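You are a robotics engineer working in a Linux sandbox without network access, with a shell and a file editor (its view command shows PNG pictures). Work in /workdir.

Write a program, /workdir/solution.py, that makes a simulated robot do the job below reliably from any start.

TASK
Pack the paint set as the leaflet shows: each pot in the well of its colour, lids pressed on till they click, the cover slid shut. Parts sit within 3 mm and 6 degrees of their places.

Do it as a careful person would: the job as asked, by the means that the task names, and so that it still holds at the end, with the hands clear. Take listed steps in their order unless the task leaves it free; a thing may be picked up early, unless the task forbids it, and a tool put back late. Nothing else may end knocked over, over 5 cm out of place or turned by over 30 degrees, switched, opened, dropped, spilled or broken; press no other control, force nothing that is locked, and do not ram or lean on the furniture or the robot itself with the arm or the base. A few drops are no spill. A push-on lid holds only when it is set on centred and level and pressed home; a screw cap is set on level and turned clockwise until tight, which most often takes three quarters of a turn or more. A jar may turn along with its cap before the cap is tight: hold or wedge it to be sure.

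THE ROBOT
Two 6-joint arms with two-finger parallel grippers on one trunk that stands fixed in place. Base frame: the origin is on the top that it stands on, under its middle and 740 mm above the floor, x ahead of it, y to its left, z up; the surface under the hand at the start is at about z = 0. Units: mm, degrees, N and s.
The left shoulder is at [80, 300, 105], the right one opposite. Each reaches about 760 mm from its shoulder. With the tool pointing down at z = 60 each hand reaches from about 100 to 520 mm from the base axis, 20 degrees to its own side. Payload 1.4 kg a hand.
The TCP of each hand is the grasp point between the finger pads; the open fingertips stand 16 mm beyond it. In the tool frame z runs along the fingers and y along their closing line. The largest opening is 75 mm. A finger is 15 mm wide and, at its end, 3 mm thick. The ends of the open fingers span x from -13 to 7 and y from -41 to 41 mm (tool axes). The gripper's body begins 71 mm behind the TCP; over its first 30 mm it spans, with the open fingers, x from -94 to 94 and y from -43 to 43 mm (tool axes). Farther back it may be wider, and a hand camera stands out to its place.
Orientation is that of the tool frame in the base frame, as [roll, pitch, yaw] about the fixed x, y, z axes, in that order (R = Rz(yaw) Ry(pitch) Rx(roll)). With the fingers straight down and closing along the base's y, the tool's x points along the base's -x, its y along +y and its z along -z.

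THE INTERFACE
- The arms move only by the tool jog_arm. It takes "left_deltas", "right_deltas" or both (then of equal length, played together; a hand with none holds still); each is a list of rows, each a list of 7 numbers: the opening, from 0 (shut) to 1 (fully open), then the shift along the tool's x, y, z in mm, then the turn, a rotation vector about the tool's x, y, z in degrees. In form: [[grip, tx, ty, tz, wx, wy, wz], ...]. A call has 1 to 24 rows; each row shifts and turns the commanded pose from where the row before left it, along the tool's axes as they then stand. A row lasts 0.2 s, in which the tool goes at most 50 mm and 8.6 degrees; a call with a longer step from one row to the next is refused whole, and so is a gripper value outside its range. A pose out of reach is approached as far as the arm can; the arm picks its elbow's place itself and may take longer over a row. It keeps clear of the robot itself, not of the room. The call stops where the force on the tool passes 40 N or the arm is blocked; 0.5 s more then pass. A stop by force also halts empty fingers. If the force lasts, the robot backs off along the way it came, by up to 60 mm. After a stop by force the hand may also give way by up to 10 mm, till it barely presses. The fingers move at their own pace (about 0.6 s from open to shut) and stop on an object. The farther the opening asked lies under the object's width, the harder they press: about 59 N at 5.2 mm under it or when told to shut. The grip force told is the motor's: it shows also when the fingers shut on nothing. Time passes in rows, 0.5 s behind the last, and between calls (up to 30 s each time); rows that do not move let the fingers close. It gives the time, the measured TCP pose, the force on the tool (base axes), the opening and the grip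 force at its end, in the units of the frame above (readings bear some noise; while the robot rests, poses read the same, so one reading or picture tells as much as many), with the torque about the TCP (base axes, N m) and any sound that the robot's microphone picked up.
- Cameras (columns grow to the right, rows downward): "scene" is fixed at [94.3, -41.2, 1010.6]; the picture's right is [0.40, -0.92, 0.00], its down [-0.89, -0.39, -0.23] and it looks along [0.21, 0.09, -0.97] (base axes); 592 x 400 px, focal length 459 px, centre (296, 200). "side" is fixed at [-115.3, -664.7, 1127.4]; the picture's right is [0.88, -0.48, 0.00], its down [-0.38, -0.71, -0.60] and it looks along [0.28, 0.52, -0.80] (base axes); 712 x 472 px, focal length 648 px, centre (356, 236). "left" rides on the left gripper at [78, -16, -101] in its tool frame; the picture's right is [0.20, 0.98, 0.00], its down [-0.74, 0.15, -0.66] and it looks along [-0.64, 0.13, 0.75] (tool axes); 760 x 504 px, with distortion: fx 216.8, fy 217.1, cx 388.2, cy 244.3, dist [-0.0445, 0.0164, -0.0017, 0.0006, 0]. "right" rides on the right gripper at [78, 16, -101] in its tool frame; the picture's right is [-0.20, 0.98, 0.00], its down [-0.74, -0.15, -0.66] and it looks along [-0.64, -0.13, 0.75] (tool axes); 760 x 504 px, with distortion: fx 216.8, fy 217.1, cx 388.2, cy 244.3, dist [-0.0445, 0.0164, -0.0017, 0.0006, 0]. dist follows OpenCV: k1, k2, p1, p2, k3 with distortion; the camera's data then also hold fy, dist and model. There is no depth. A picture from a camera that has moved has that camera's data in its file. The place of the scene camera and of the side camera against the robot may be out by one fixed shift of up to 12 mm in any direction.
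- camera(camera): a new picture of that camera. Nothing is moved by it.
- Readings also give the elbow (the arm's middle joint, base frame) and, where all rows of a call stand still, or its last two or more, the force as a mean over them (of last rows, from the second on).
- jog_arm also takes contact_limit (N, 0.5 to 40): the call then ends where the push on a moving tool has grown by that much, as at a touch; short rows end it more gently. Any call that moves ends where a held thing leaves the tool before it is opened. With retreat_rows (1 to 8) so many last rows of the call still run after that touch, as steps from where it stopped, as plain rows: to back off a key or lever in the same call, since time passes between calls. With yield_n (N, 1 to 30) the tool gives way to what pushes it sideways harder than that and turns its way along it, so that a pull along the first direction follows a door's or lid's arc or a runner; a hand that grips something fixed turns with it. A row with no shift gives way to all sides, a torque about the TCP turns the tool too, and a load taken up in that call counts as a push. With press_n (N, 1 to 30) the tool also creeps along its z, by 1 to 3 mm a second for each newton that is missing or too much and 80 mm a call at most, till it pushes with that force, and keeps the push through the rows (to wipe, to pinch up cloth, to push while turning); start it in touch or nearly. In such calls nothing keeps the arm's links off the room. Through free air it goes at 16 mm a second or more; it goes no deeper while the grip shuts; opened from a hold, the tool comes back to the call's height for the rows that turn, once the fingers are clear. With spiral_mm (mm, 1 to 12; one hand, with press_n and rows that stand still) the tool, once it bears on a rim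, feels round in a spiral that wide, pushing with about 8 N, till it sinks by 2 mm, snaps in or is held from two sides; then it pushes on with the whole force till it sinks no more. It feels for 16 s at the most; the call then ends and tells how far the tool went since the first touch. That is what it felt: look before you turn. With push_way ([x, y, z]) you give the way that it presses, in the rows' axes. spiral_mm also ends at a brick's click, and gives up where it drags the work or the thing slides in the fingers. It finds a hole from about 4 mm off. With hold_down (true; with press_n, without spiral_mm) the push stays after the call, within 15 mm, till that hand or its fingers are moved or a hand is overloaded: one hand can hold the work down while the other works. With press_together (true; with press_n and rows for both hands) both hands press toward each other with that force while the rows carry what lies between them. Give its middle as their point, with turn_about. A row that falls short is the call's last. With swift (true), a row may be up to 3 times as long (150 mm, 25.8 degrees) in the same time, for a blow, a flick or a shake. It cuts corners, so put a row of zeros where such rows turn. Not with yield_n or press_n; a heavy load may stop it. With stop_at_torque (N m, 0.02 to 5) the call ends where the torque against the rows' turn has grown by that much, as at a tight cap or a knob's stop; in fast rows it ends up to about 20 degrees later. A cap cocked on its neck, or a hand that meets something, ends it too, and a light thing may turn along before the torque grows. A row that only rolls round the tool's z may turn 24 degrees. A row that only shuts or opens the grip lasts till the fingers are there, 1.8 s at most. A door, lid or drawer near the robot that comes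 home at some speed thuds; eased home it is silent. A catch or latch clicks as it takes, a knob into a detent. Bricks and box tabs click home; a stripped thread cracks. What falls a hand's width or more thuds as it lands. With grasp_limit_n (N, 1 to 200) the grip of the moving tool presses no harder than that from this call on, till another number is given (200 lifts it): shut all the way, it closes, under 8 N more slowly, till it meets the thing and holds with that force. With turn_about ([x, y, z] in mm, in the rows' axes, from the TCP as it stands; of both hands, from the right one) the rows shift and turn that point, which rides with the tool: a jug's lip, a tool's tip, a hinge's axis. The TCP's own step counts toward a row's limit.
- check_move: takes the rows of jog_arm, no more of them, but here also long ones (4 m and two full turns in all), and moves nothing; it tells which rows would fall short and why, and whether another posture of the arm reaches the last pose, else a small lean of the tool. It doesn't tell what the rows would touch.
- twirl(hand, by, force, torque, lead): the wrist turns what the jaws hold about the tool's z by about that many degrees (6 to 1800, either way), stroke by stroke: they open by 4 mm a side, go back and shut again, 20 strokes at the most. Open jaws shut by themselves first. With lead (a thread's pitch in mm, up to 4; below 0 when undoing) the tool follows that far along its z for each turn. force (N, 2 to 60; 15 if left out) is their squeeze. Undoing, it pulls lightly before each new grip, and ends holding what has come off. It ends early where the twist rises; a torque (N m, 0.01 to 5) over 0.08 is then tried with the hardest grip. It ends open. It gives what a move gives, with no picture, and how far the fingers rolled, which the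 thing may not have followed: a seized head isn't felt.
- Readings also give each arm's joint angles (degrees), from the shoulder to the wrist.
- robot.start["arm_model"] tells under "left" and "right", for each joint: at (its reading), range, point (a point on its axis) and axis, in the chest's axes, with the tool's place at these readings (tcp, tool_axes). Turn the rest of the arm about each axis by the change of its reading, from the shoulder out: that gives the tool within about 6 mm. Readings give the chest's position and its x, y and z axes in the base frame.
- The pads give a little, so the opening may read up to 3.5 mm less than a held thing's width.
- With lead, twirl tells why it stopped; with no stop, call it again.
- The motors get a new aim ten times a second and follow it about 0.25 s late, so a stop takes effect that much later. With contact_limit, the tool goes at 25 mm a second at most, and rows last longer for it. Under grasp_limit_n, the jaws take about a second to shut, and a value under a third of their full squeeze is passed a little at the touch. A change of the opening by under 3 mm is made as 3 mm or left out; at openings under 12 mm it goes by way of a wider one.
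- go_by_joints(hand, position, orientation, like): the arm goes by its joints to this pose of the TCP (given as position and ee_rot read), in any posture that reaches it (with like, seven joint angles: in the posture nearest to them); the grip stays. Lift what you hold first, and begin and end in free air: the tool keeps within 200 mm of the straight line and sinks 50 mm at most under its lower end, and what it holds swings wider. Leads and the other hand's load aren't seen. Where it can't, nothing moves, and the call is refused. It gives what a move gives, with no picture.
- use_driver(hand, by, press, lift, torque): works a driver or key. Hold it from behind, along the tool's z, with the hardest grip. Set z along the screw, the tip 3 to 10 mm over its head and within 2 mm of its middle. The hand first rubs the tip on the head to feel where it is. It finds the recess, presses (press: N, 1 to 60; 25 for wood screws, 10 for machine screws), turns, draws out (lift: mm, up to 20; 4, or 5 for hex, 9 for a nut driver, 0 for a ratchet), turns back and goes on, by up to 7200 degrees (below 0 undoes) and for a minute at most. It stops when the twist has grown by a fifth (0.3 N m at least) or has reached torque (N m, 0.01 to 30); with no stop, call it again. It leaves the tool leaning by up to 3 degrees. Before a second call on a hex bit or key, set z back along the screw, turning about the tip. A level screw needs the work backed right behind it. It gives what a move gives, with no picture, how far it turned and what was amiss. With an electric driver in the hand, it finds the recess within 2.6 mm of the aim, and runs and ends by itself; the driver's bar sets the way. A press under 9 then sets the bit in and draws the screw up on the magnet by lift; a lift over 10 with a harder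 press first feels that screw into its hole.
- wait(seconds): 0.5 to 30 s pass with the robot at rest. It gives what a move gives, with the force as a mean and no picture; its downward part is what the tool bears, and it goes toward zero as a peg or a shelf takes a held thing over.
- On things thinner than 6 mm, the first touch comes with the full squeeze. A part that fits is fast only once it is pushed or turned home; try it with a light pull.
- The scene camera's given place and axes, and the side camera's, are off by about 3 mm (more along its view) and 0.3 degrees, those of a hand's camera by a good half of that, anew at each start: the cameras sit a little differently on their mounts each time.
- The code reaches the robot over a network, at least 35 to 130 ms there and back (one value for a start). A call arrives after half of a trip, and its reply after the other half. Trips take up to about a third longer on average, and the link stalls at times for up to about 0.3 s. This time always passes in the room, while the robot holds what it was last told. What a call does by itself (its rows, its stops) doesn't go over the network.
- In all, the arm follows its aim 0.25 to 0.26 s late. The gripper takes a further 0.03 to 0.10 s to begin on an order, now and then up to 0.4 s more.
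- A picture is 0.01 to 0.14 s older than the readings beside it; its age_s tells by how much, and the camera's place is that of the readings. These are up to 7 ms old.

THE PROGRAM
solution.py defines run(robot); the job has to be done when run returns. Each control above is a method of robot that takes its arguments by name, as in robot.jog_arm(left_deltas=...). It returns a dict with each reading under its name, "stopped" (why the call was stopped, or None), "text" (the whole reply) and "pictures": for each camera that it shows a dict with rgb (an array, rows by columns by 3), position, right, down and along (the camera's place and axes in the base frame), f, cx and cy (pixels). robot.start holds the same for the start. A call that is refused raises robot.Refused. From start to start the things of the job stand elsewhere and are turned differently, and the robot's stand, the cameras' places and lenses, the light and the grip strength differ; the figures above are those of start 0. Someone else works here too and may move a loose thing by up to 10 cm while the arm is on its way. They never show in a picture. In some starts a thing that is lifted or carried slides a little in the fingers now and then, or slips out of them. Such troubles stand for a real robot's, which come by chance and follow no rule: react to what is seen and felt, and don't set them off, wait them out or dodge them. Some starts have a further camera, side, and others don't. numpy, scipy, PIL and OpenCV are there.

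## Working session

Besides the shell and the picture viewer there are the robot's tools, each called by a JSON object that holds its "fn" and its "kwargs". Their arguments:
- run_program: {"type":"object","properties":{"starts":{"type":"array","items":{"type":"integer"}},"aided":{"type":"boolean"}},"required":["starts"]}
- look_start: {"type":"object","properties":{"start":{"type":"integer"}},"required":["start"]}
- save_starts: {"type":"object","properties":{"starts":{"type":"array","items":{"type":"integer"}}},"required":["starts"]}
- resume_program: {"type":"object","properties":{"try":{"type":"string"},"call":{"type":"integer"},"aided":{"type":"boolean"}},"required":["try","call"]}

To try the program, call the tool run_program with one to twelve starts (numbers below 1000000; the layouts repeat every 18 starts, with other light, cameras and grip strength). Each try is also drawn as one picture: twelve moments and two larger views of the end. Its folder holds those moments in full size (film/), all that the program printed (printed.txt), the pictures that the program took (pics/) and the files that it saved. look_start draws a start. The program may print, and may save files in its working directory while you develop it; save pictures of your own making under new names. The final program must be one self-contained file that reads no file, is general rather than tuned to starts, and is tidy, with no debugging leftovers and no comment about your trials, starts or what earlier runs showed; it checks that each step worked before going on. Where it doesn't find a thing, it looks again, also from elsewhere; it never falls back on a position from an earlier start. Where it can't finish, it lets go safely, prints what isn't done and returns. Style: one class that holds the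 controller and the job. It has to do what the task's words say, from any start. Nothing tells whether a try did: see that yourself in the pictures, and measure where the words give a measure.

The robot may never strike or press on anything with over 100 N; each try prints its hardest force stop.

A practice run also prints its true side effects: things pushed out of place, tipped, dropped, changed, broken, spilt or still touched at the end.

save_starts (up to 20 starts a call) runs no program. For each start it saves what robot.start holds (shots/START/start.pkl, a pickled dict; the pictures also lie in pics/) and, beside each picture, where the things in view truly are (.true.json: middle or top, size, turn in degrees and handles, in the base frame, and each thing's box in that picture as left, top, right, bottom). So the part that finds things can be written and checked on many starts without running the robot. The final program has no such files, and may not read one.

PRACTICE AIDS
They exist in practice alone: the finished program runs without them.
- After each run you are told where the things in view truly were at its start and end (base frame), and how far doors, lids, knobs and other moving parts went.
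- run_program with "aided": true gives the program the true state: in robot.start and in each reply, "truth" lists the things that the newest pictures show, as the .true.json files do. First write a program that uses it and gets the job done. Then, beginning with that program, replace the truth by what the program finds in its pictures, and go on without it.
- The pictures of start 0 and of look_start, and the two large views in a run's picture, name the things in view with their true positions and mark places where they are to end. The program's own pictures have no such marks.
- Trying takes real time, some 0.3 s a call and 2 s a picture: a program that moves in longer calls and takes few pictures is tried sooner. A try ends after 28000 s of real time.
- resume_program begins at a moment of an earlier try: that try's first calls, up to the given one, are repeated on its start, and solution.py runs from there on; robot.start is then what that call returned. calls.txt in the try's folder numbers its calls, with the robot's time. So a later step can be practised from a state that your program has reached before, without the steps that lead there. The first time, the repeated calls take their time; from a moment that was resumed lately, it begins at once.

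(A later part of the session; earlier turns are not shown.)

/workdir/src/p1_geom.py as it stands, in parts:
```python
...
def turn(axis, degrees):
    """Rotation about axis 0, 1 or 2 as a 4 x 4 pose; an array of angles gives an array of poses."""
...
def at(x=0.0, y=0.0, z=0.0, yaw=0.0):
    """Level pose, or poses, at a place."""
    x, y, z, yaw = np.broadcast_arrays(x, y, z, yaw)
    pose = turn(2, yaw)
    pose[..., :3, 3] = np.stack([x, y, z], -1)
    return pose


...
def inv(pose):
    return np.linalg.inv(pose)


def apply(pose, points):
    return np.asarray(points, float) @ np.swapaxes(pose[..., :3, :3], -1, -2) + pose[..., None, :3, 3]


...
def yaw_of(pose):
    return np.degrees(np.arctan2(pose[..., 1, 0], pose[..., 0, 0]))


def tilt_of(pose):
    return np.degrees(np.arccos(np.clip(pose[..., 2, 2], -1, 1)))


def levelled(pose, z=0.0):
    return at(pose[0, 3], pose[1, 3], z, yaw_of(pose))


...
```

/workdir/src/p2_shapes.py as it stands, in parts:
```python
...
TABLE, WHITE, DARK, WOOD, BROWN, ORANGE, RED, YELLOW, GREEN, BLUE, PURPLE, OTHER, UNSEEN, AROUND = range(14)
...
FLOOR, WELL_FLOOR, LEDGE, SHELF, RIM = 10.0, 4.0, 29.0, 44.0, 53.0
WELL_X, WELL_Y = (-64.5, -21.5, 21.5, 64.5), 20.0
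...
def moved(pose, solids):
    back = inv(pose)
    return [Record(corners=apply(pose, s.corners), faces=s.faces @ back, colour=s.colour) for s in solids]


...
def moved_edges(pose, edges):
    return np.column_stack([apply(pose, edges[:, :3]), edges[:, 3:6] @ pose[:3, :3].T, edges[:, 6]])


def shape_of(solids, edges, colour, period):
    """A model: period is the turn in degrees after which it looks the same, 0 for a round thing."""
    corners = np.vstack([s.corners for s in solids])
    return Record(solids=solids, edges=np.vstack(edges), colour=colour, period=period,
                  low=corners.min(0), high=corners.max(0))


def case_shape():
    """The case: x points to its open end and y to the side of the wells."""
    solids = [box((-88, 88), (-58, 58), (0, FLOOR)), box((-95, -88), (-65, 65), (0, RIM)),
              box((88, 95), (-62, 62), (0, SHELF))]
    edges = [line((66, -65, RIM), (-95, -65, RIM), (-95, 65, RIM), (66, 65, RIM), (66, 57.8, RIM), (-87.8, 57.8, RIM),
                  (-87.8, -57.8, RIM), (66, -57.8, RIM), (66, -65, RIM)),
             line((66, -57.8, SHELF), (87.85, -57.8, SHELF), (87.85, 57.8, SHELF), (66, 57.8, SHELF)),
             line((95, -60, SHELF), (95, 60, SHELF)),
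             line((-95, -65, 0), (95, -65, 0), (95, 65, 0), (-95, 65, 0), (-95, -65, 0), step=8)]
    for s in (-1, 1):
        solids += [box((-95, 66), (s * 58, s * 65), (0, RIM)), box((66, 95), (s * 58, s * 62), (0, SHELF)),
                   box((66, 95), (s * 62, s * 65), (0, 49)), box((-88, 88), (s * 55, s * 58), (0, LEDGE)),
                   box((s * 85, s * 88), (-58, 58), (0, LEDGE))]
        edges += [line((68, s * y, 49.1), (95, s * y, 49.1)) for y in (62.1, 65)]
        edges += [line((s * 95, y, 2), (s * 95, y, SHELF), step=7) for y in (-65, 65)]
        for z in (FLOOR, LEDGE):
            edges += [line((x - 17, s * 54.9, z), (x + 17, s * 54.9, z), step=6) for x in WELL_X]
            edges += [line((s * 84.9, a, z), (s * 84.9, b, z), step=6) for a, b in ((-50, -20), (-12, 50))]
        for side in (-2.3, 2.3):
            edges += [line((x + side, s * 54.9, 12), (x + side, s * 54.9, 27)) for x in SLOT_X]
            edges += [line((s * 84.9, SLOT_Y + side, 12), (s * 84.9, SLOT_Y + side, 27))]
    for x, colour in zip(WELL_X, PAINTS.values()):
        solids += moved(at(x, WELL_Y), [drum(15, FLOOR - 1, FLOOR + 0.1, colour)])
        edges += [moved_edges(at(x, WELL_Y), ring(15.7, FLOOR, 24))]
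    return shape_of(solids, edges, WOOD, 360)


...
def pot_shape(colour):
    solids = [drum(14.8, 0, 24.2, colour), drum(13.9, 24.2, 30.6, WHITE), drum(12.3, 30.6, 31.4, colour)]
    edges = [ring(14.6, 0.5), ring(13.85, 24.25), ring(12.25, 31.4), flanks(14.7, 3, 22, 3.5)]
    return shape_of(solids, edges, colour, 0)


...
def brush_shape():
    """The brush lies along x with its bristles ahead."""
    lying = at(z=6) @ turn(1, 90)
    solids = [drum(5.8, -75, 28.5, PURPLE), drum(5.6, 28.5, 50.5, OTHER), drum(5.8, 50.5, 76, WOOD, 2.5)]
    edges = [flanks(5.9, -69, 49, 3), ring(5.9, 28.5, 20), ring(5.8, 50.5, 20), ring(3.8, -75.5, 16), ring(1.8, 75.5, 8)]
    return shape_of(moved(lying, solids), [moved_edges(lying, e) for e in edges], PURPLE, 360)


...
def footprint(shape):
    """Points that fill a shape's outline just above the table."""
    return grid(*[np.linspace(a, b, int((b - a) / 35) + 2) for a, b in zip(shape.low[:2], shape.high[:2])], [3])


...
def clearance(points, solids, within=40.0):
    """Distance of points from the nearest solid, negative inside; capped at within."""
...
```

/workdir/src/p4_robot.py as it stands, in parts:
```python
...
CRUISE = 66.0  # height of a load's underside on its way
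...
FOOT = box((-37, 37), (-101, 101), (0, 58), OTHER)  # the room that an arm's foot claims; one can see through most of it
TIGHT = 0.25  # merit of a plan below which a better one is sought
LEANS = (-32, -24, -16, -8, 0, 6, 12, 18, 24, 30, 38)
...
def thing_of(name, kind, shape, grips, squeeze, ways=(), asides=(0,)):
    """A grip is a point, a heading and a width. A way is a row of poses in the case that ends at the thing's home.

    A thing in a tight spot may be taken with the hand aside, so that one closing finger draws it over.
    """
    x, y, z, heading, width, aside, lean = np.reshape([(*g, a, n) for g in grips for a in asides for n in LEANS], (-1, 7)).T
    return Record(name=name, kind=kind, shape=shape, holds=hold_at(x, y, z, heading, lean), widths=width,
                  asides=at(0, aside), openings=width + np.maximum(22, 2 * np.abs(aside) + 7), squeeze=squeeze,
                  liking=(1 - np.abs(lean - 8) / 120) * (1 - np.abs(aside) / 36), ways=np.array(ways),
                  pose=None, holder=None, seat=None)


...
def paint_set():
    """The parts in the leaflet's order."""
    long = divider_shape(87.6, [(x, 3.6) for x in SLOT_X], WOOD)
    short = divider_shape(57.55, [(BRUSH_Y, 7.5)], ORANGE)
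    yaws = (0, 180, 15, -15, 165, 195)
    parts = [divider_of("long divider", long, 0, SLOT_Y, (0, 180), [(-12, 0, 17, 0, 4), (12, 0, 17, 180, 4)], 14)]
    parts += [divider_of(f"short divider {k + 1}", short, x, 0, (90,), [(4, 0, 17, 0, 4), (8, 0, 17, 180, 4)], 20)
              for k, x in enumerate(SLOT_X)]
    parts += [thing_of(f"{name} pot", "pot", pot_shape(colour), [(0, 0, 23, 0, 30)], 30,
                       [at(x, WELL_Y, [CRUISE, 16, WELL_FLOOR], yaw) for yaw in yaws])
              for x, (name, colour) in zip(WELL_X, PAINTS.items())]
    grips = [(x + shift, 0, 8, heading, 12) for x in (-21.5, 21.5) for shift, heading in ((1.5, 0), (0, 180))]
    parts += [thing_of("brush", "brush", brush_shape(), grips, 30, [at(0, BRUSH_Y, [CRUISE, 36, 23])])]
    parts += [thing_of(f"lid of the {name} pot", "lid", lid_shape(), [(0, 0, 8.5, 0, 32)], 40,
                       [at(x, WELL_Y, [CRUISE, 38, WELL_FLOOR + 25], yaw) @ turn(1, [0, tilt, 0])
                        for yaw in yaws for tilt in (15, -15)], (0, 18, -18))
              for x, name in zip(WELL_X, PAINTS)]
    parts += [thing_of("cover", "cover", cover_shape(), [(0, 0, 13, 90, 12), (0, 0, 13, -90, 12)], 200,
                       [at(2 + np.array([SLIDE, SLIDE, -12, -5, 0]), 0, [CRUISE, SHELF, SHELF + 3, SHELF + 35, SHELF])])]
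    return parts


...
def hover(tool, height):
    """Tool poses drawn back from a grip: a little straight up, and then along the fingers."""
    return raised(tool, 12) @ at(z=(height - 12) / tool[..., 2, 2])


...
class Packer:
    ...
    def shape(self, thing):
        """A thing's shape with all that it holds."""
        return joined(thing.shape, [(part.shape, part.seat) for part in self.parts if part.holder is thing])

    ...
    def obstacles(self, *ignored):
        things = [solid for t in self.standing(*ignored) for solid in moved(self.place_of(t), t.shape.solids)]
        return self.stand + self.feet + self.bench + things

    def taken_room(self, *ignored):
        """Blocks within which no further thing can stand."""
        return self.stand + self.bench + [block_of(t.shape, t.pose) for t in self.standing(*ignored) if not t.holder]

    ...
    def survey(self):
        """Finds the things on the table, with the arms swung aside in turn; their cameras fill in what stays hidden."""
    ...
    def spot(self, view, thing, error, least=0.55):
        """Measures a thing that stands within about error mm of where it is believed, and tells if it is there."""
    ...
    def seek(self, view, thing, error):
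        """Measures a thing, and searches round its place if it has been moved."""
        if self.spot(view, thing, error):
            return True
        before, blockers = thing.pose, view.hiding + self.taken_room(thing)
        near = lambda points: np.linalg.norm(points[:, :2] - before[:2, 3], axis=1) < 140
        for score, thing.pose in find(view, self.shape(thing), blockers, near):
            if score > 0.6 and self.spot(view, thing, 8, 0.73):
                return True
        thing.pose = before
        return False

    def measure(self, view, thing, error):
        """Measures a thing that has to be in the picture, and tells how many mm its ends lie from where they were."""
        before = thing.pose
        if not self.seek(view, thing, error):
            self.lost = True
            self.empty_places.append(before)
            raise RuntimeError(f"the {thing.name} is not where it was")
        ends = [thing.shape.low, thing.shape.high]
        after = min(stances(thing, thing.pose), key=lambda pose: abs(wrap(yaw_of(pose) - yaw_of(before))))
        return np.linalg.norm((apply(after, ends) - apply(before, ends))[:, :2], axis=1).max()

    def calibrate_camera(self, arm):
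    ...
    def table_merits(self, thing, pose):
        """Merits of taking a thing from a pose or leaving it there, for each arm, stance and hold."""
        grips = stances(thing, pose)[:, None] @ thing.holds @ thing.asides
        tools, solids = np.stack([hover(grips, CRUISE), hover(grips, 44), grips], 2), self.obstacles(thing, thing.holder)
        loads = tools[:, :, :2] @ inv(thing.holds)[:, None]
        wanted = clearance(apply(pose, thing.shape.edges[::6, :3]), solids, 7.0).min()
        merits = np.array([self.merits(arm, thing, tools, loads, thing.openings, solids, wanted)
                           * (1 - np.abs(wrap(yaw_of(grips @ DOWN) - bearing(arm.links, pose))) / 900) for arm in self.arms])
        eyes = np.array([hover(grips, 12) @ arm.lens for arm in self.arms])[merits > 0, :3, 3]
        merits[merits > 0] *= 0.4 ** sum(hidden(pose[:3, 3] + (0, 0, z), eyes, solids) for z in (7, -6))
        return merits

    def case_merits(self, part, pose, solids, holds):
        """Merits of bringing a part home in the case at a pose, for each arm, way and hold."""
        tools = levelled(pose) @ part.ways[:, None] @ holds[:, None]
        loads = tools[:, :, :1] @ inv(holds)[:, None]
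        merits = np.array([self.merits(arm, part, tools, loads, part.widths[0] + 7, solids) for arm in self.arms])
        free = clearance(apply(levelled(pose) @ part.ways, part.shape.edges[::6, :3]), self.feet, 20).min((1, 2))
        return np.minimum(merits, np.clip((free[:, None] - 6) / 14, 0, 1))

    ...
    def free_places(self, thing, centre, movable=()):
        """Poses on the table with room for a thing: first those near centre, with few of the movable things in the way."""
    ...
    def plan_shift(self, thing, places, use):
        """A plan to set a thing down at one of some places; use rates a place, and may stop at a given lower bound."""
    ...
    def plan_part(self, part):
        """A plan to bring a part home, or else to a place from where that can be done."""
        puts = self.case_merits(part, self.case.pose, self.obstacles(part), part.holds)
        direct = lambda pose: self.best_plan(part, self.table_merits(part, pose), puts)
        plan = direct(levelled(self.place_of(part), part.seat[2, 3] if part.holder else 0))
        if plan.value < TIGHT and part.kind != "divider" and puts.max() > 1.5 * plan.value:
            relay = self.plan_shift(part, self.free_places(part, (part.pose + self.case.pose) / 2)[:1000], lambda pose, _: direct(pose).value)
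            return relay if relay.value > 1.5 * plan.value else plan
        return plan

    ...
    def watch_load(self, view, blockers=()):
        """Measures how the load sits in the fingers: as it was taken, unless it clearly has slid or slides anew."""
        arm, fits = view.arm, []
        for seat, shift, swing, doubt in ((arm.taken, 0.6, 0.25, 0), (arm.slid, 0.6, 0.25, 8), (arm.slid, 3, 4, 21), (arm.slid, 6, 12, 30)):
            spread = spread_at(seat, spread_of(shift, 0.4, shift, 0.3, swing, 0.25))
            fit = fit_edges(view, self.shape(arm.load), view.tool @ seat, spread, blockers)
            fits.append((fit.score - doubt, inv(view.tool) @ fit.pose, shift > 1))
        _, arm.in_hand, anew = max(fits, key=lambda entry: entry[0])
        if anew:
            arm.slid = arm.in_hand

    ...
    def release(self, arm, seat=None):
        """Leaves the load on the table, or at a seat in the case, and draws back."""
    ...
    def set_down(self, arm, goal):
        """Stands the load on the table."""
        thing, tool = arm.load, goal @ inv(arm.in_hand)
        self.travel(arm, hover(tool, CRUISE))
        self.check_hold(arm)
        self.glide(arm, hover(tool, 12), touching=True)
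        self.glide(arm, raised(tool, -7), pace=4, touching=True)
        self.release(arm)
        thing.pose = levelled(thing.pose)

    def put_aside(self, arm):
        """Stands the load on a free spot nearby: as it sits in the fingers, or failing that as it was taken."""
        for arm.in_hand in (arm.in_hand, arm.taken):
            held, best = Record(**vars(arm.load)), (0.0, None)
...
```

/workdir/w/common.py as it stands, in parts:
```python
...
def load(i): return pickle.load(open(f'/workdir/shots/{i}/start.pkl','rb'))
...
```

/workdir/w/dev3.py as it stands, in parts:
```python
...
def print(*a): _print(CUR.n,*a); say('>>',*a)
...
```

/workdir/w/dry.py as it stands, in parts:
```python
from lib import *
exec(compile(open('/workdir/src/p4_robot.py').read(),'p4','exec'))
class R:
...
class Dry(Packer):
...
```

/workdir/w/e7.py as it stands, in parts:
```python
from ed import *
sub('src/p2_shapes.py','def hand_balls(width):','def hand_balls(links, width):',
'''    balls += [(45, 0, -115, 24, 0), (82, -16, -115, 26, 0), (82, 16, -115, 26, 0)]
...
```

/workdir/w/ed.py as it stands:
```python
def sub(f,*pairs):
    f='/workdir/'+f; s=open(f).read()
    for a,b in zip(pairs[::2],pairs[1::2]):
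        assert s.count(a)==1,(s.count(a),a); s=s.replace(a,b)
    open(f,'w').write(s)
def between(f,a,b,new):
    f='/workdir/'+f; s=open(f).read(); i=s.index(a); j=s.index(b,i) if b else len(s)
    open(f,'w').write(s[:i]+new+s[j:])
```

View /workdir/runs/038_start119/film.png

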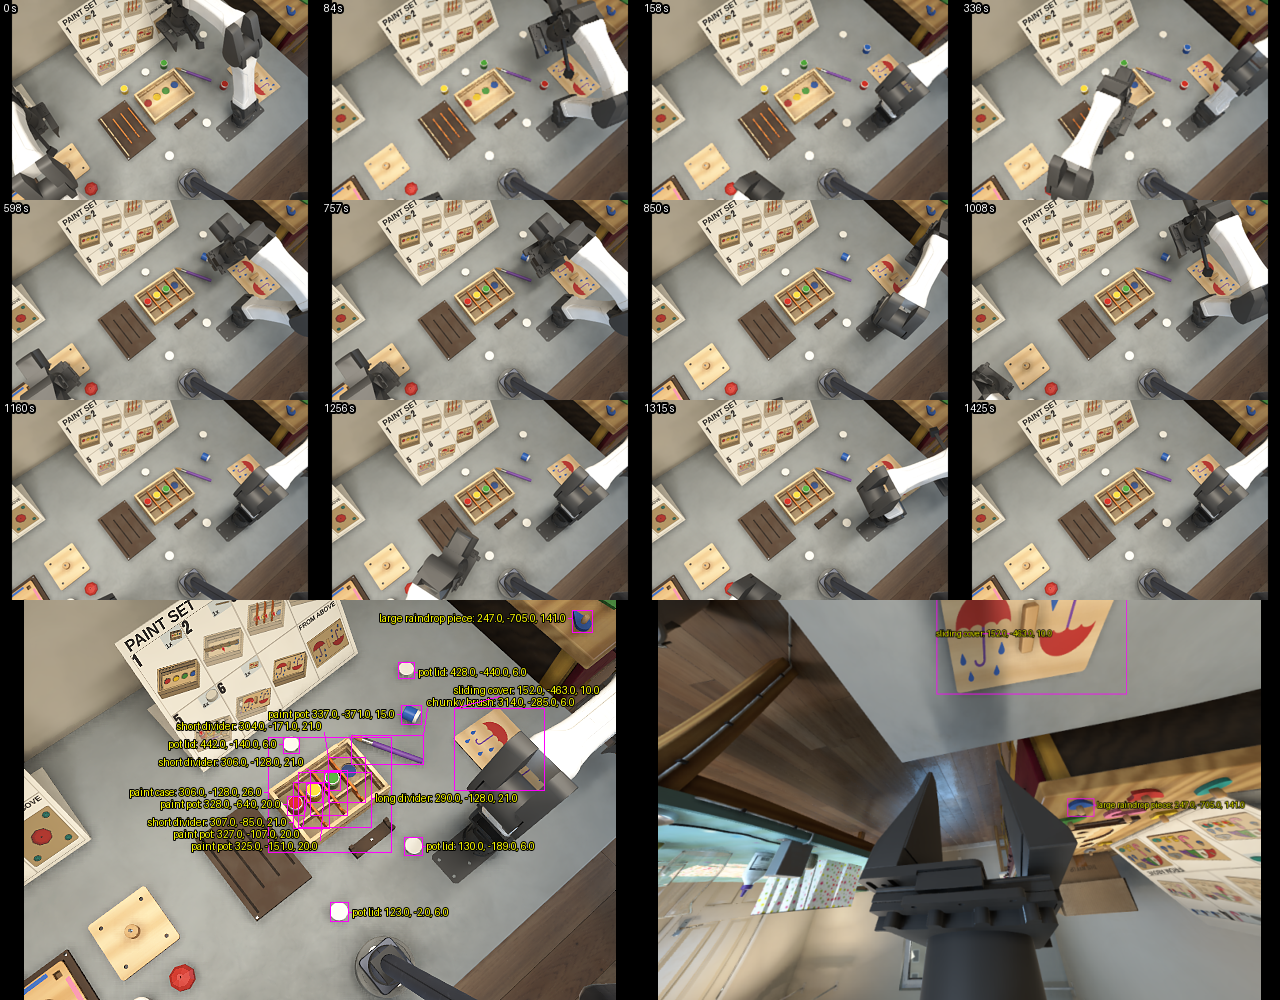

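```bash
cd /workdir && ls runs | wc -l; for f in $(grep -l "left the tool" runs/*/dev.txt runs/*/printed.txt 2>/dev/null | grep -v printed); do echo $f; grep -B4 -m1 "left the tool" $f | cut -c1-170; done; echo; grep -l "thud" runs/*/dev.txt; echo; grep -H "SLIDk3" runs/02[89]*/dev.txt runs/03*/dev.txt | cut -c1-50,130-260 | head -0; for f in runs/02[89]*/dev.txt runs/03*/dev.txt; do awk -v f=$f '/ == /{t=$0} /SLIDk[23]/{match($0,/load [0-9]+ [0-9.]+ \[[^]]*\] SLIDk. \[[^]]*\]/); if(t!=last){print f, substr(t,1,50), $1, substr($0,RSTART,RLENGTH); last=t}}' $f; done | cut -c6-200
```

```text
108
runs/032_start85/dev.txt
368 == cover right lean 0 hold 0 val 0.73 from [ 316 -339    1  -29] goal [ 340 -120    0  -30] case [ 360  112    1 -178]
370   spot cover OK 282 0.97 [-0.4 -0.4  1.4 -0.6 -0.8 -0.2] z 1.4
372   spot cover OK 271 0.79 [-0.4  0.8 -0.5  0.2 -0.1  0.1] z 0.9
376   load 246 0.79 [ 0.3 -0.4  0.4 -0.1 -0.2 -0.1] k0 [0. 0. 0.] w 13.1
378   !! jog_arm stopped in row 4 (right hand): the held thing left the tool; the commanded pose is now the measured one None ['stopped in row 4 (right hand): the held th
runs/038_start119/dev.txt
253 == blue pot right lean 12 hold 0 val 0.96 from [ 309 -468    0    0] goal None case [ 302 -128   -1  -92]
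255   spot blue pot OK 84 0.95 [-3.4 -1.1 -1.6 -1.   0.4 -0. ] z -1.6
257   spot blue pot OK 84 0.96 [-0.1  2.6  1.2  0.  -0.1 -0. ] z -0.4
261   load 58 0.95 [ 0.5 -0.2  2.9 -0.3 -0.4 -0. ] k0 [ 0. 14. 15.] w 28.8
262   !! jog_arm stopped in row 12 (right hand): the held thing left the tool; the commanded pose is now the measured one None ['stopped in row 12 (right hand): the held 


032_start85/dev.txt 389 == cover right lean 38 hold 1 val 0.73 from [  412 load 170 0.65 [-0.9  0.1 -4.2  0.2  0.2  0. ] SLIDk2 [ 0. 65. 66.]
032_start87/dev.txt 357 == cover right lean 18 hold 1 val 0.72 from [  379 load 166 0.94 [-1.3  2.  -2.9  0.1  0.3 -0.2] SLIDk2 [ 0. 69. 70.]
034_start103/dev.txt 416 == cover right lean 30 hold 1 val 0.81 from [  437 load 170 0.7 [-1.1  1.8 -4.1  0.5  0.3  0. ] SLIDk2 [ 0. 67. 68.]
034_start107/dev.txt 254 == blue pot right lean 12 hold 0 val 0.93 from 268 load 29 0.97 [-3.2  0.7  6.4 -0.2 -0.1  0. ] SLIDk2 [ 0. 23. 22.]
034_start107/dev.txt 394 == cover right lean 18 hold 0 val 0.91 from [  412 load 253 0.74 [ 1.  -1.8  1.9 -5.5 -1.3  0.2] SLIDk2 [ 0. 57. 60.]
034_start107/dev.txt 432 == cover right lean 6 hold 0 val 0.91 from [ 1 450 load 247 0.97 [ 0.4 -1.5  1.4 -4.8 -1.1 -0.1] SLIDk2 [ 0. 68. 69.]
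034_start107/dev.txt 470 == cover right lean 24 hold 0 val 0.64 from [  488 load 248 0.96 [ 0.3 -1.7  0.8 -5.8 -0.8 -0. ] SLIDk2 [  0. 112. 113.]
034_start107/dev.txt 510 == cover right lean 12 hold 0 val 0.51 from [  529 load 249 0.95 [ 0.5 -1.2  1.2 -5.3 -1.3 -0.2] SLIDk2 [ 0. 77. 78.]
034_start107/dev.txt 549 == cover right lean 0 hold 0 val 0.54 from [ 1 567 load 246 0.93 [ 0.1 -1.5  1.7 -5.  -0.2 -0.1] SLIDk2 [ 0. 84. 84.]
034_start90/dev.txt 264 == lid of the yellow pot right lean 38 hold 0  286 load 38 0.97 [-2.7  0.   0.8  0.   4.5  0. ] SLIDk2 [ 0. 38. 39.]
034_start90/dev.txt 356 == lid of the blue pot left lean 12 hold 0 val 378 load 41 0.98 [0.  0.  2.9 0.  3.1 0. ] SLIDk2 [ 0. 22. 23.]
034_start90/dev.txt 404 == cover right lean 30 hold 0 val 0.77 from [  425 load 154 0.86 [-0.8 -1.3 -0.8  0.3  0.5 -0.1] SLIDk2 [ 0. 26. 26.]
034_start92/dev.txt 397 == cover right lean 12 hold 1 val 0.82 from [  425 load 82 0.84 [-1.5  1.9 -4.5  0.1  0.6  0.1] SLIDk2 [ 0. 57. 63.]
034_start93/dev.txt 233 == blue pot left lean 24 hold 0 val 0.86 from  247 load 39 0.96 [-0.  -0.2  4.1 -0.1 -1.  -0. ] SLIDk2 [ 0. 27. 28.]
037_start100/dev.txt 214 == blue pot right lean 12 hold 0 val 0.96 from 226 load 40 0.88 [ 2.3 -0.2  2.3 -0.  -2.  -0. ] SLIDk2 [ 0. 33. 34.]
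037_start100/dev.txt 336 == cover right lean 18 hold 0 val 0.90 from [  359 load 80 0.81 [-0.4  3.3 -2.8  0.4  0.5  0.2] SLIDk2 [ 0. 25. 13.]
037_start101/dev.txt 298 == lid of the green pot right lean 6 hold 0 va 306 load 42 0.76 [-0.2  0.1  5.4 -0.1  5.7  0. ] SLIDk2 [ 0. 46. 47.]
037_start101/dev.txt 338 == cover right lean 0 hold 0 val 0.56 from [ 1 347 load 243 0.88 [-1.6  3.5 -1.7 13.7  1.1  0.3] SLIDk2 [ 0. 74. 67.]
037_start105/dev.txt 328 == cover right lean 18 hold 1 val 0.73 from [  350 load 166 0.94 [-1.4  1.7 -2.7  0.2  0.4 -0.2] SLIDk2 [ 0. 46. 46.]
037_start106/dev.txt 162 == yellow pot right lean 12 hold 0 val 0.87 fr 180 load 39 0.85 [-3.   0.4  5.1  0.   1.8  0. ] SLIDk2 [ 0. 32. 32.]
037_start108/dev.txt 156 == green pot left lean 30 hold 0 val 0.81 from 164 load 61 0.96 [ 2.   0.3  3.5  0.2 -0.   0. ] SLIDk2 [  0. 103. 104.]
037_start108/dev.txt 173 == blue pot left lean 12 hold 0 val 0.97 from  187 load 40 0.98 [ 1.6  0.1  3.2  0.  -2.9  0. ] SLIDk2 [ 0. 23. 24.]
037_start125/dev.txt 241 == brush right lean 6 hold 1 val 0.87 from [ 1 250 load 72 0.98 [-1.5 -0.1 -5.   0.   8.7 -0.3] SLIDk2 [ 0. 66. 69.]
037_start94/dev.txt 395 == cover left lean 30 hold 0 val 0.73 from [ 3 420 load 166 0.9 [-1.  -2.7 -1.3 -0.3  0.1 -0.1] SLIDk2 [ 0. 40. 40.]
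037_start97/dev.txt 224 == lid of the yellow pot right lean 12 hold 0  234 load 48 0.96 [-5.1 -0.1  0.3 -0.3 -0.1 -0. ] SLIDk2 [ 0. 68. 69.]
037_start97/dev.txt 287 == cover right lean 18 hold 0 val 0.90 from [  310 load 82 0.86 [-0.9 -1.6 -4.6 -0.5  1.1 -0.2] SLIDk2 [ 0. 90. 90.]
037_start98/dev.txt 333 == cover right lean 12 hold 0 val 0.93 from [  356 load 84 0.88 [-0.7  2.7  0.4  0.   1.  -0.1] SLIDk2 [ 0. 22. 23.]
037_start99/dev.txt 217 == brush left lean 12 hold 0 val 0.67 from [45 230 load 51 0.95 [ 0.9  0.3 -3.9  0.   3.2  0.2] SLIDk2 [ 0. 22. 22.]
038_start110/dev.txt 174 == short divider 2 left lean 18 hold 0 val 0.8 192 load 12 1.0 [ 0.2  0.1 -1.3 -0.   1.6 -0. ] SLIDk3 [nan nan inf]
038_start111/dev.txt 134 == red pot left lean 18 hold 0 val 0.91 from [ 142 load 59 0.88 [ 0.7  0.   4.5  0.1 -0.4  0. ] SLIDk2 [ 0. 23. 24.]
038_start112/dev.txt 261 == lid of the red pot left lean 30 hold 0 val  278 load 38 0.61 [ 2.4 -0.   3.3 -0.1 -1.6 -0. ] SLIDk2 [ 0. 31. 33.]
038_start112/dev.txt 399 == cover left lean 30 hold 0 val 0.62 from [ 3 424 load 168 0.9 [-0.8 -2.4 -1.9 -0.4  0.3 -0. ] SLIDk2 [ 0. 46. 47.]
038_start115/dev.txt 295 == cover right lean 18 hold 0 val 0.90 from [  318 load 85 0.87 [-0.9 -0.  -4.2 -0.5  1.3 -0.1] SLIDk2 [ 0. 28. 23.]
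038_start116/dev.txt 214 == brush right lean 0 hold 1 val 0.28 from [ 4 223 load 64 0.84 [-12.    0.1 -18.5   0.   35.1  -0.1] SLIDk3 [ 0. 49. 85.]
038_start117/dev.txt 356 == cover right lean 6 hold 0 val 0.93 from [ 2 366 load 249 0.92 [-0.1  0.3 -5.   1.5  0.2 -0.3] SLIDk2 [ 0. 56. 57.]
038_start118/dev.txt 332 == cover right lean 18 hold 0 val 0.90 from [  342 load 252 0.95 [-0.1  0.3 -6.6  1.2  0.1 -0.1] SLIDk2 [ 0. 88. 90.]
```

```bash
cd /workdir && awk '/# mark lid of the red/{f=1} f{print} /# mark lid of the yell/{if(f)exit}' runs/038_start112/dev.txt | cut -c1-220;  awk '/# mark lid of the yellow/{f=1} f{print} /# mark lid of the green/{if(f)exit}' runs/038_start110/dev.txt | cut -c1-220; grep -B8 -A12 -m1 ">>" runs/028_start80/dev.txt | cut -c1-200
```

```text
261 # mark lid of the red pot
261 == lid of the red pot left lean 30 hold 0 val 0.77 from [213 -65   0   0] goal None case [ 388   24    1 -154]
263   spot lid of the red pot OK 74 1.0 [-3.1 -2.4  3.8 -0.2 -0.4  0. ] z 3.8
265   spot lid of the red pot OK 73 0.99 [-1.   0.2 -0.7 -0.  -0.1  0. ] z 3.1
269   load 41 0.85 [ 0.3  0.1  1.1 -0.  -0.1  0. ] k0 [0. 0. 1.] w 31.3
271   watch [-3.6 -3.3 41.3 -0.5 -0.3 -0.3] case 756 0.83 2.8 | load 41 0.86 [-0.5 -0.   0.2 -0.1  0.  -0. ] k0 [ 0. -0. -0.] w 31.3 trim [ 1.1  1.2 -0.2]
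273   watch [ 5.2  0.3 21.8 -0.1 14.5  0.2] case 740 0.85 1.1 | load 41 0.95 [-0.3 -0.1  0.  -0.1 -0.1 -0. ] k0 [ 0. -1. -1.] w 31.3 trim [ 0.7  1.3 -1. ]
274   push [ 3.5  0.1  9.2 -0.5 14.5 -0.3] F [0.1, -0.3, 4.5]
275   push [-0.1 -0.5 13.2 -1.  -0.4 -0.1] F [2.3, -1.3, 4.3]
276   push [ 1.   0.3 21.3 -0.3 -0.3  0.2] F [-4.3, 4.3, -1.8]
278   watch [ 7.6 -0.1 22.  -0.4 13.3  0. ] case 744 0.86 0.2 | load 38 0.61 [ 2.4 -0.   3.3 -0.1 -1.6 -0. ] SLIDk2 [ 0. 31. 33.] w 31.3 trim [ 0.6  1.2 -1.2]
279   push [ 5.   0.5 10.6 -0.2 14.2 -0.1] F [3.5, -2.3, 7.7]
280   push [-4.8 -0.6  9.1 -0.5  0.5 -0.3] F [2.3, -3.2, 2.9]
281   push [-0.1 -0.1 22.5 -0.2 -0.2 -0.3] F [-2.8, 2.9, -1.1]
283   watch [ 5.4  0.  20.2 -0.5 14.7  0. ] case 764 0.85 0.2 | load 40 0.6 [ 2.7  0.3  3.6 -0.3 -1.4 -0. ] SLIDk1 [18. 26. 26.] w 31.3 trim [ 0.2  1.3 -1.6]
284   push [ 4.9 -0.2 10.2 -0.5 14.7 -0.1] F [6.0, -4.9, 6.7]
285   push [-0.6 -0.3 14.8 -1.  -0.6 -0.4] F [0.7, -0.4, 4.1]
286   push [ 0.6  0.8 21.  -0.2  0.1 -0. ] F [-4.0, 4.7, -1.6]
286 >> lid of the red pot: the lid of the red pot does not go into its place
294 == lid of the red pot left lean 18 hold 0 val 0.72 from [446 160   0 -45] goal None case [ 388   26   -2 -154]
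296   spot lid of the red pot OK 73 0.87 [-1.  -0.2 -2.3 -0.2 -0.1  0. ] z -2.3
298   spot lid of the red pot OK 73 0.87 [ 0.2 -0.5  0.9 -0.1  0.1  0. ] z -1.4
302   load 41 0.98 [-0.6  0.2  0.4  0.1 -0.1  0. ] k0 [0. 1. 1.] w 31.3
304   watch [ 2.2 -0.5 39.  -0.3  0.2 -0.1] case 759 0.82 1.9 | load 41 1.0 [-0.1  0.   0.   0.   0.1  0. ] k0 [0. 0. 0.] w 31.3 trim [-0.  -0.   0.7]
306   watch [ -5.    1.2  15.3   0.5 -14.7  -0.3] case 832 0.78 0.6 | load 41 0.71 [-0.2  0.1  0.2  0.1 -0.   0. ] k0 [0. 6. 8.] w 31.3 trim [ 0.6 -0.5  1.6]
307   push [ -4.2   0.1   4.6   0.2 -14.8  -0.1] F [-0.2, 1.0, 1.9]
308   push [ 1.2 -0.2 -0.1  0.  -0.3 -0.2] F [-5.0, 3.3, -1.9]
309   push [-0.4  0.5 -1.7  0.4  0.1 -0.2] 5 N F [-7.3, 5.6, 3.1]
310   push [-1.   0.5 -3.1  0.4  0.4 -0.3] 10 N F [-0.5, 0.6, 11.4]
311   push [-2.   1.2 -4.2  0.6  0.7 -0.3] 15 N F [-1.1, 0.0, 15.3]
312   !! jog_arm None snap []
312   push [-2.8  1.4 -6.1  0.8  0.6 -0.3] 19 N F [-3.6, 2.9, 18.0]
315 # mark lid of the yellow pot
332 # mark lid of the yellow pot
332 == lid of the yellow pot right lean 30 hold 0 val 0.77 from [ 94 -28   0   0] goal None case [334 -49   0 166]
335   spot lid of the yellow pot OK 73 0.95 [ 1.7 -4.6  2.4  0.2 -0.5 -0. ] z 2.4
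337   spot lid of the yellow pot OK 73 0.67 [ 4.4  0.  -1.8 -0.3  0.4  0. ] z 0.7
341   load 45 0.66 [-0.1 -1.   0.2 -0.2 -0.1 -0.1] k0 [ 0. -2.  3.] w 31.3
344   watch [-1.4  1.7 37.5 -0.3 -0.2  0.1] case 944 0.82 2.7 | load 45 0.56 [-0.1  0.1  0.2 -0.1 -0.2 -0. ] k0 [0. 6. 7.] w 31.3 trim [-1.4  0.9  1.4]
346   watch [ 4.1  0.4 20.  -0.1 15.2  0.1] case 853 0.84 1.3 | load 46 0.55 [ 0.2  0.   0.  -0.2 -0.  -0. ] k0 [ 0. 19.  8.] w 31.3 trim [-1.1  0.4  1. ]
347   push [ 5.3 -0.3  6.8 -0.2 14.6 -0. ] F [0.8, 0.5, 4.7]
348   push [ 2.4  0.3  5.4  0.1 -0.7 -0.1] F [1.9, 2.0, 3.8]
349   push [ 1.3  0.2  3.8  0.  -0.4  0.1] 5 N F [-1.2, -2.4, 6.5]
350   push [ 0.8 -0.1  2.8  0.  -0.2 -0. ] 10 N F [0.5, 0.8, 14.5]
351   push [-0.9 -1.2  0.3 -0.3  0.2  0. ] 15 N F [-0.3, 1.8, 18.5]
352   push [-4.6 -1.6 -4.3 -0.6  1.   0.2] 19 N F [-0.2, -0.2, 19.9]
353   push [-5.7 -3.7 -8.7 -1.1  1.7  0.1] 23 N F [0.3, 0.0, 22.3]
354   push [-6.4 -3.4 -9.3 -1.1  1.8  0.3] 27 N F [0.9, 0.2, 26.4]
355   push [ 0.7 -0.1 23.  -0.1 -0.3 -0.3] F [1.3, 0.7, -1.3]
357   watch [ 4.7  0.3 20.6 -0.  14.9  0.2] case 851 0.81 0.4 | load 42 0.36 [ 0.7 -0.   1.3  0.1 -0.2  0. ] k0 [ 0. 13. 29.] w 31.3 trim [-1.1  0.3  1. ]
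358   push [ 2.5 -0.8  2.5 -0.3 15.1  0.1] F [0.0, 0.5, 2.1]
359   push [-4.9 -1.   7.8  0.1 -0.1  0.7] F [0.1, 0.7, 7.1]
360   push [-0.8  0.7 22.1  0.1 -0.   0.5] F [-3.3, -2.8, -1.0]
362   watch [ 3.9  0.  19.3  0.2 15.1  0.3] case 851 0.84 0.4 | load 42 0.33 [ 0.7  0.2  1.7  0.1 -0.1  0. ] k0 [ 0. 19. 26.] w 31.3 trim [-1.2  0.4  1. ]
363   push [ 2.4 -0.5  1.7 -0.4 15.2  0. ] F [-1.5, -0.9, 2.0]
364   push [-0.5  0.2  3.6  0.4 -0.2  0.2] F [2.0, 0.8, 6.3]
365   push [ 0.8 -0.1 22.3  0.2 -0.1 -0.1] F [-0.4, -0.4, -2.7]
365 >> lid of the yellow pot: the lid of the yellow pot does not go into its place
373 == lid of the yellow pot right lean 12 hold 0 val 0.92 from [ 305 -154    0   30] goal None case [335 -50  -1 166]
375   spot lid of the yellow pot OK 73 0.96 [-6.3  5.9  0.7 -0.5  0.4 -0. ] z 0.7
377   spot lid of the yellow pot OK 73 0.93 [ 0.2  0.7 -0.1  0.5 -0.7 -0. ] z 0.6
381   load 43 0.67 [-0.1 -0.3 -0.6 -0.   0.1 -0. ] k0 [0. 4. 6.] w 31.1
383   watch [ 1.4 -0.1 36.6 -0.5  0.4 -0.1] case 906 0.86 2.2 | load 43 0.95 [-0.6  0.2  0.6 -0.1  0.  -0. ] k0 [ 0. -0. -0.] w 31.1 trim [0.5 0.6 0.5]
385   watch [ -3.2  -0.5  17.1  -0.3 -14.9  -0. ] case 894 0.81 0.3 | load 43 0.93 [ 0.  -0.1  0.1 -0.3 -0.2 -0. ] k0 [0. 0. 0.] w 31.1 trim [0.5 0.7 0.8]
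386   push [ -3.6   0.6   5.   -0.4 -14.8   0. ] F [0.5, 0.4, 4.2]
387   push [ 1.2 -0.1  0.5 -0.1 -0.4  0.1] F [-3.4, -2.5, 0.9]
388   push [ 0.9 -0.3 -0.4 -0.3 -0.3  0.1] 5 N F [-2.1, -1.9, 6.3]
389   push [ 1.  -0.6 -1.2 -0.3 -0.3  0.1] 10 N F [0.7, 2.3, 15.6]
390   push [ 0.7 -0.9 -1.6 -0.6 -0.2  0.1] 15 N F [-2.3, -2.5, 15.3]
391   !! jog_arm None snap []
391   push [ 0.3 -1.3 -3.  -0.7  0.   0.1] 19 N F [-0.5, 0.2, 18.8]
394 # mark lid of the green pot
249   watch [-2.3  0.5 12.3 -0.1  0.2 -0. ] case 835 0.78 1.6 | load 69 0.89 [-0.   0.2 -0.1  0.   0.2 -0. ] slid -1 w 10.9 trim [-1.2  1.  -0.3]
250   push [-0.4 -0.2  1.5  0.   0.  -0.2] F [3.0, 3.8, 8.2]
251   watch [ 0.8 -0.8  1.  -0.1  0.1 -0.4] case 810 0.78 1.4 | load 69 0.85 [ 0.4  0.3 -1.5  0.   0.5 -0.4] slid 7 w 10.9 trim [-1.2  1.  -0.3]
254 # mark lid of the red pot
254 == lid of the red pot right lean -16 hold 0 val 0.29 from [ 119 -210    0    0] goal [ 165 -155    0  -60] case [ 290  -55    0 -101]
256   spot lid of the red pot FAIL 65 0.14 [-5.2 -4.9  0.2 -0.  -0.3  0. ] z 0.2
256   spot lid of the red pot OK 73 0.94 [ 3.1  3.5  0.5 -0.4  0.2  0. ] z 0.5
256 == lid of the red pot left lean -32 hold 0 val 0.00 from [  37 -254    0    0] goal None case [ 290  -55    0 -101]
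256 >> lid of the red pot: no arm can bring the lid of the red pot to its place
263   locate case 1 0.8 None
265   locate case 3 0.8 None
268   locate case 4 0.8 None
270   locate case 6 0.8 None
273   locate case 7 0.8 [ 289  -56    0 -101]
273   locate cover 7 0.85 [ 435 -423    0  106]
273   locate lid of the red pot 7 0.89 [ 373 -273    0    0]
273   locate lid of the yellow pot 7 0.89 [ 382 -212    0    0]
273   locate lid of the green pot 7 0.89 [ 298 -302    0    0]
273   locate lid of the blue pot 7 0.89 None
275   locate lid of the blue pot 9 0.89 None
280   locate lid of the blue pot 10 0.89 None
```

```bash
cd /workdir/w && python show.py 038_start110 337,341,346,357 2.2 '(280,100,490,310)' && cp m.png a.png && python show.py 038_start112 265,269,273,278 2.2 '(280,100,490,310)' && python -c "
import cv2,numpy as np
cv2.imwrite('m.png',np.vstack([cv2.imread('a.png'),cv2.imread('m.png')]))"
```

```text
(no output)
```

View /workdir/w/m.png

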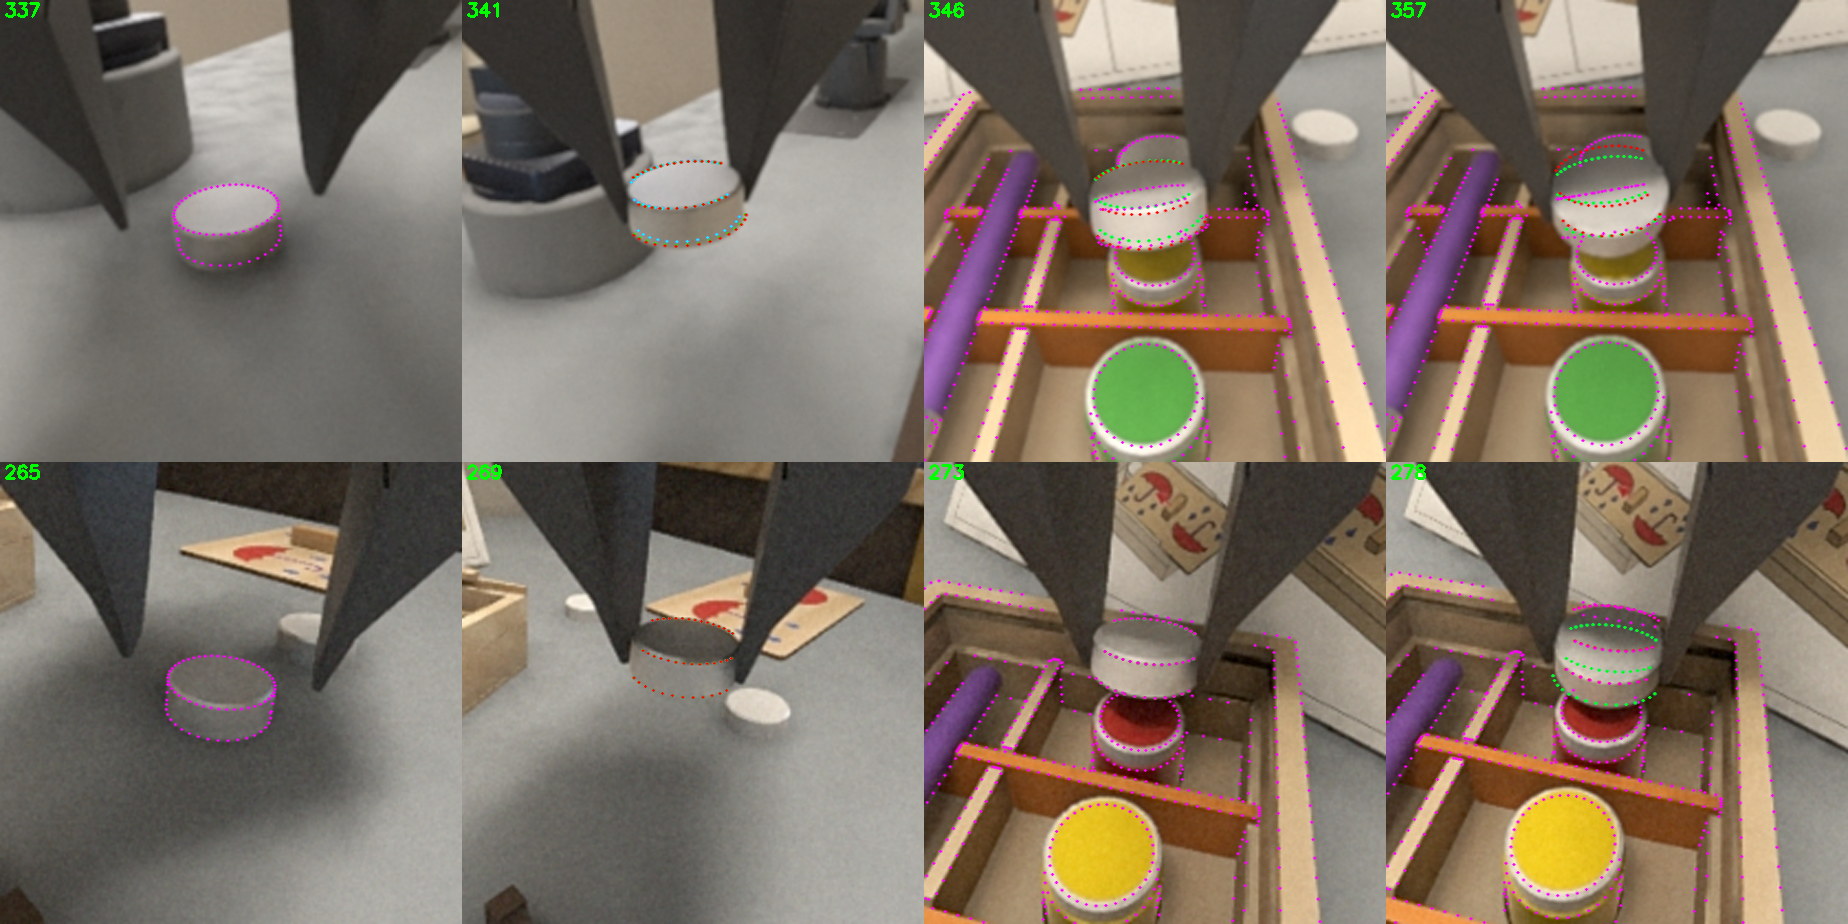

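```bash
cd /workdir/w && cat > e2.py <<'E'
from ed import *
f='src/p2_shapes.py'
sub(f,'''def case_shape():''','''def laid(shape, height, middle=0.0):
    """A round shape on its side: its axis runs along x at a height."""
    pose = at(-middle, 0, height) @ turn(1, 90)
    return shape_of(moved(pose, shape.solids), [moved_edges(pose, shape.edges)], shape.colour, 360)


def case_shape():''','''    lying = at(z=6) @ turn(1, 90)
''','','''    return shape_of(moved(lying, solids), [moved_edges(lying, e) for e in edges], PURPLE, 360)
''','''    return laid(shape_of(solids, edges, PURPLE, 0), 6)
''')
f='src/p4_robot.py'
sub(f,'''                  pose=None, holder=None, seat=None)
''','''                  pose=None, holder=None, seat=None, fallen=False, otherwise=None)


def pot_of(name, colour, ways):
    """A pot has a second model for when it has fallen on its side."""
    pot = thing_of(name, "pot", pot_shape(colour), [(0, 0, 23, 0, 30)], 30, ways)
    pot.otherwise = thing_of(name, "pot", laid(pot.shape, 15, 15.7), [(0, 0, 15, 0, 30), (0, 0, 15, 180, 30)], 30, ways)
    pot.otherwise.fallen = True
    return pot


def turn_over(pot):
    """Swaps a pot's two models."""
    vars(pot).update(vars(pot.otherwise), pose=pot.pose, otherwise=Record(**vars(pot)))
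''','''    parts += [thing_of(f"{name} pot", "pot", pot_shape(colour), [(0, 0, 23, 0, 30)], 30,
                       [at(x, WELL_Y, [CRUISE, 16, WELL_FLOOR], yaw) for yaw in yaws])
''','''    parts += [pot_of(f"{name} pot", colour, [at(x, WELL_Y, [CRUISE, 16, WELL_FLOOR], yaw) for yaw in yaws])
''','''TIGHT = 0.25''','''RIGHTED = at(15) @ turn(1, -66) @ at(15.7)  # a fallen pot that is let go in this pose drops onto its foot
TIGHT = 0.25''',
'''        if self.spot(view, thing, error):
            return True
        before, blockers = thing.pose, view.hiding + self.taken_room(thing)
''','''        return self.spot(view, thing, error) or self.search(view, thing)

    def search(self, view, thing):
        before, blockers = thing.pose, view.hiding + self.taken_room(thing)
''','''        if not self.seek(view, thing, error):
            self.lost = True
''','''        if not self.seek(view, thing, error):
            if thing.otherwise:
                turn_over(thing)
                if self.search(view, thing):
                    return np.inf
                turn_over(thing)
            self.lost = True
''','''        eyes = np.array([hover(grips, 12)''','''        merits *= grips[..., 2, 2] < -0.72  # a hand that leans farther would touch the table
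        eyes = np.array([hover(grips, 12)''',
'''        puts = self.case_merits(part, self.case.pose, self.obstacles(part), part.holds)
        direct =''','''        if part.fallen:
            return self.plan_shift(part, self.free_places(part, part.pose)[:800] @ RIGHTED, lambda pose, _: 1.0)
        puts = self.case_merits(part, self.case.pose, self.obstacles(part), part.holds)
        direct =''','''        self.release(arm)
        thing.pose = levelled(thing.pose)
''','''        self.release(arm)
        if tilt_of(goal) > 45:
            thing.pose = goal @ inv(RIGHTED)
            turn_over(thing)
        thing.pose = levelled(thing.pose)
''','fits.append((fit.score - doubt,','fits.append((max(fit.score, 0) - doubt,')
E
python e2.py; cat > t3.py <<'E'
# feasibility of righting a fallen pot
import sys,re
src=open('dry.py').read().split("if __name__")[0]; exec(src)
rng=np.random.default_rng(0); out=[]
for i in range(0,18,1):
    r=R(); r.start=load(i); s=Dry(r); s.i=i; s.out=[]; s.noise=0; s.rng=rng; s.survey(); s.lost=False
    for k in range(3):
        p=s.parts[4+k]; keep=p.pose; turn_over(p)
        for _ in range(100):
            q=at(*(keep[:2,3]+rng.uniform(0,.8)*(s.case.pose-keep)[:2,3]+rng.normal(0,25,2)),0,rng.uniform(-180,180))
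            if clearance(apply(q,footprint(p.shape)),s.taken_room(p),25).min()>3: break
        p.pose=q; t0=time.time(); pl=s.plan_part(p); t=s.table_merits(p,q).max()
        out.append(pl.value); print(i,k,np.array([*q[:2,3],yaw_of(q)]).round(),'%.2f'%pl.value,'any take %.2f'%t,pl.arm.name,pl.hold//11,LEANS[pl.hold%11],'%.1fs'%(time.time()-t0),flush=True)
        turn_over(p); p.pose=keep
print(np.sort(out))
E
python t3.py | awk '$0 ~ /^\[|^ / || $(NF-7)<0.25'
```

```text
1 0 [ 331. -210.  -96.] 0.01 any take 0.02 right 0 -32 0.1s
2 0 [ 225. -301.   60.] 0.19 any take 0.85 right 0 -24 6.2s
2 2 [ 447. -120.   22.] 0.00 any take 1.00 left 0 -32 6.0s
3 2 [228. -34.  63.] 0.00 any take 0.99 left 0 -32 6.7s
4 0 [ 484. -188.   -5.] 0.00 any take 0.98 left 0 -32 5.2s
4 1 [288. -52. 107.] 0.01 any take 0.03 left 1 24 5.8s
5 0 [ 271. -137.   81.] 0.03 any take 0.53 left 1 24 5.7s
5 1 [ 408. -139.   71.] 0.00 any take 0.95 left 0 -32 5.2s
6 2 [ 417. -325.  -26.] 0.00 any take 0.98 left 0 -32 4.5s
7 1 [ 447. -393.   31.] 0.00 any take 0.95 left 0 -32 4.4s
8 0 [156. -97. 123.] 0.01 any take 0.01 left 1 24 5.9s
8 2 [399.  32. 170.] 0.00 any take 0.77 left 0 -32 5.5s
9 2 [ 386. -181. -152.] 0.01 any take 0.63 right 1 24 5.3s
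11 0 [ 210. -206.  -48.] 0.00 any take 0.68 left 0 -32 5.3s
11 1 [428. -71. -29.] 0.00 any take 0.93 left 0 -32 5.2s
11 2 [ 414. -214.  104.] 0.03 any take 0.70 right 1 24 4.7s
12 0 [465. -35. -52.] 0.00 any take 0.96 left 0 -32 5.2s
12 2 [ 43. 163. -83.] 0.00 any take 0.09 left 0 -32 5.6s
13 1 [228.   1.  91.] 0.06 any take 0.59 left 1 24 6.0s
13 2 [ 424.    6. -180.] 0.02 any take 0.05 left 1 24 5.4s
14 0 [ 198. -393.   75.] 0.03 any take 0.51 right 1 24 4.4s
14 2 [ 196. -348.  -22.] 0.00 any take 0.02 left 0 -32 4.5s
15 1 [380. -55.  21.] 0.00 any take 0.98 left 0 -32 5.6s
16 0 [170.  73.  -1.] 0.00 any take 0.93 right 1 24 5.9s
17 1 [ 445. -364.  -92.] 0.03 any take 0.63 right 1 24 4.4s
17 2 [ 605. -532.   88.] 0.00 any take 0.00 left 0 -32 0.0s
[0.   0.   0.   0.   0.   0.   0.   0.   0.   0.   0.   0.   0.   0.   0.   0.01 0.01 0.01 0.01 0.02 0.03 0.03 0.03 0.03 0.06 0.19 0.25 0.26 0.29 0.5  0.54 0.56 0.58 0.59 0.61 0.64 0.64 0.64 0.64
 0.64 0.64 0.64 0.64 0.64 0.64 0.64 0.64 0.65 0.66 0.67 0.68 0.68 0.68 0.68]
```

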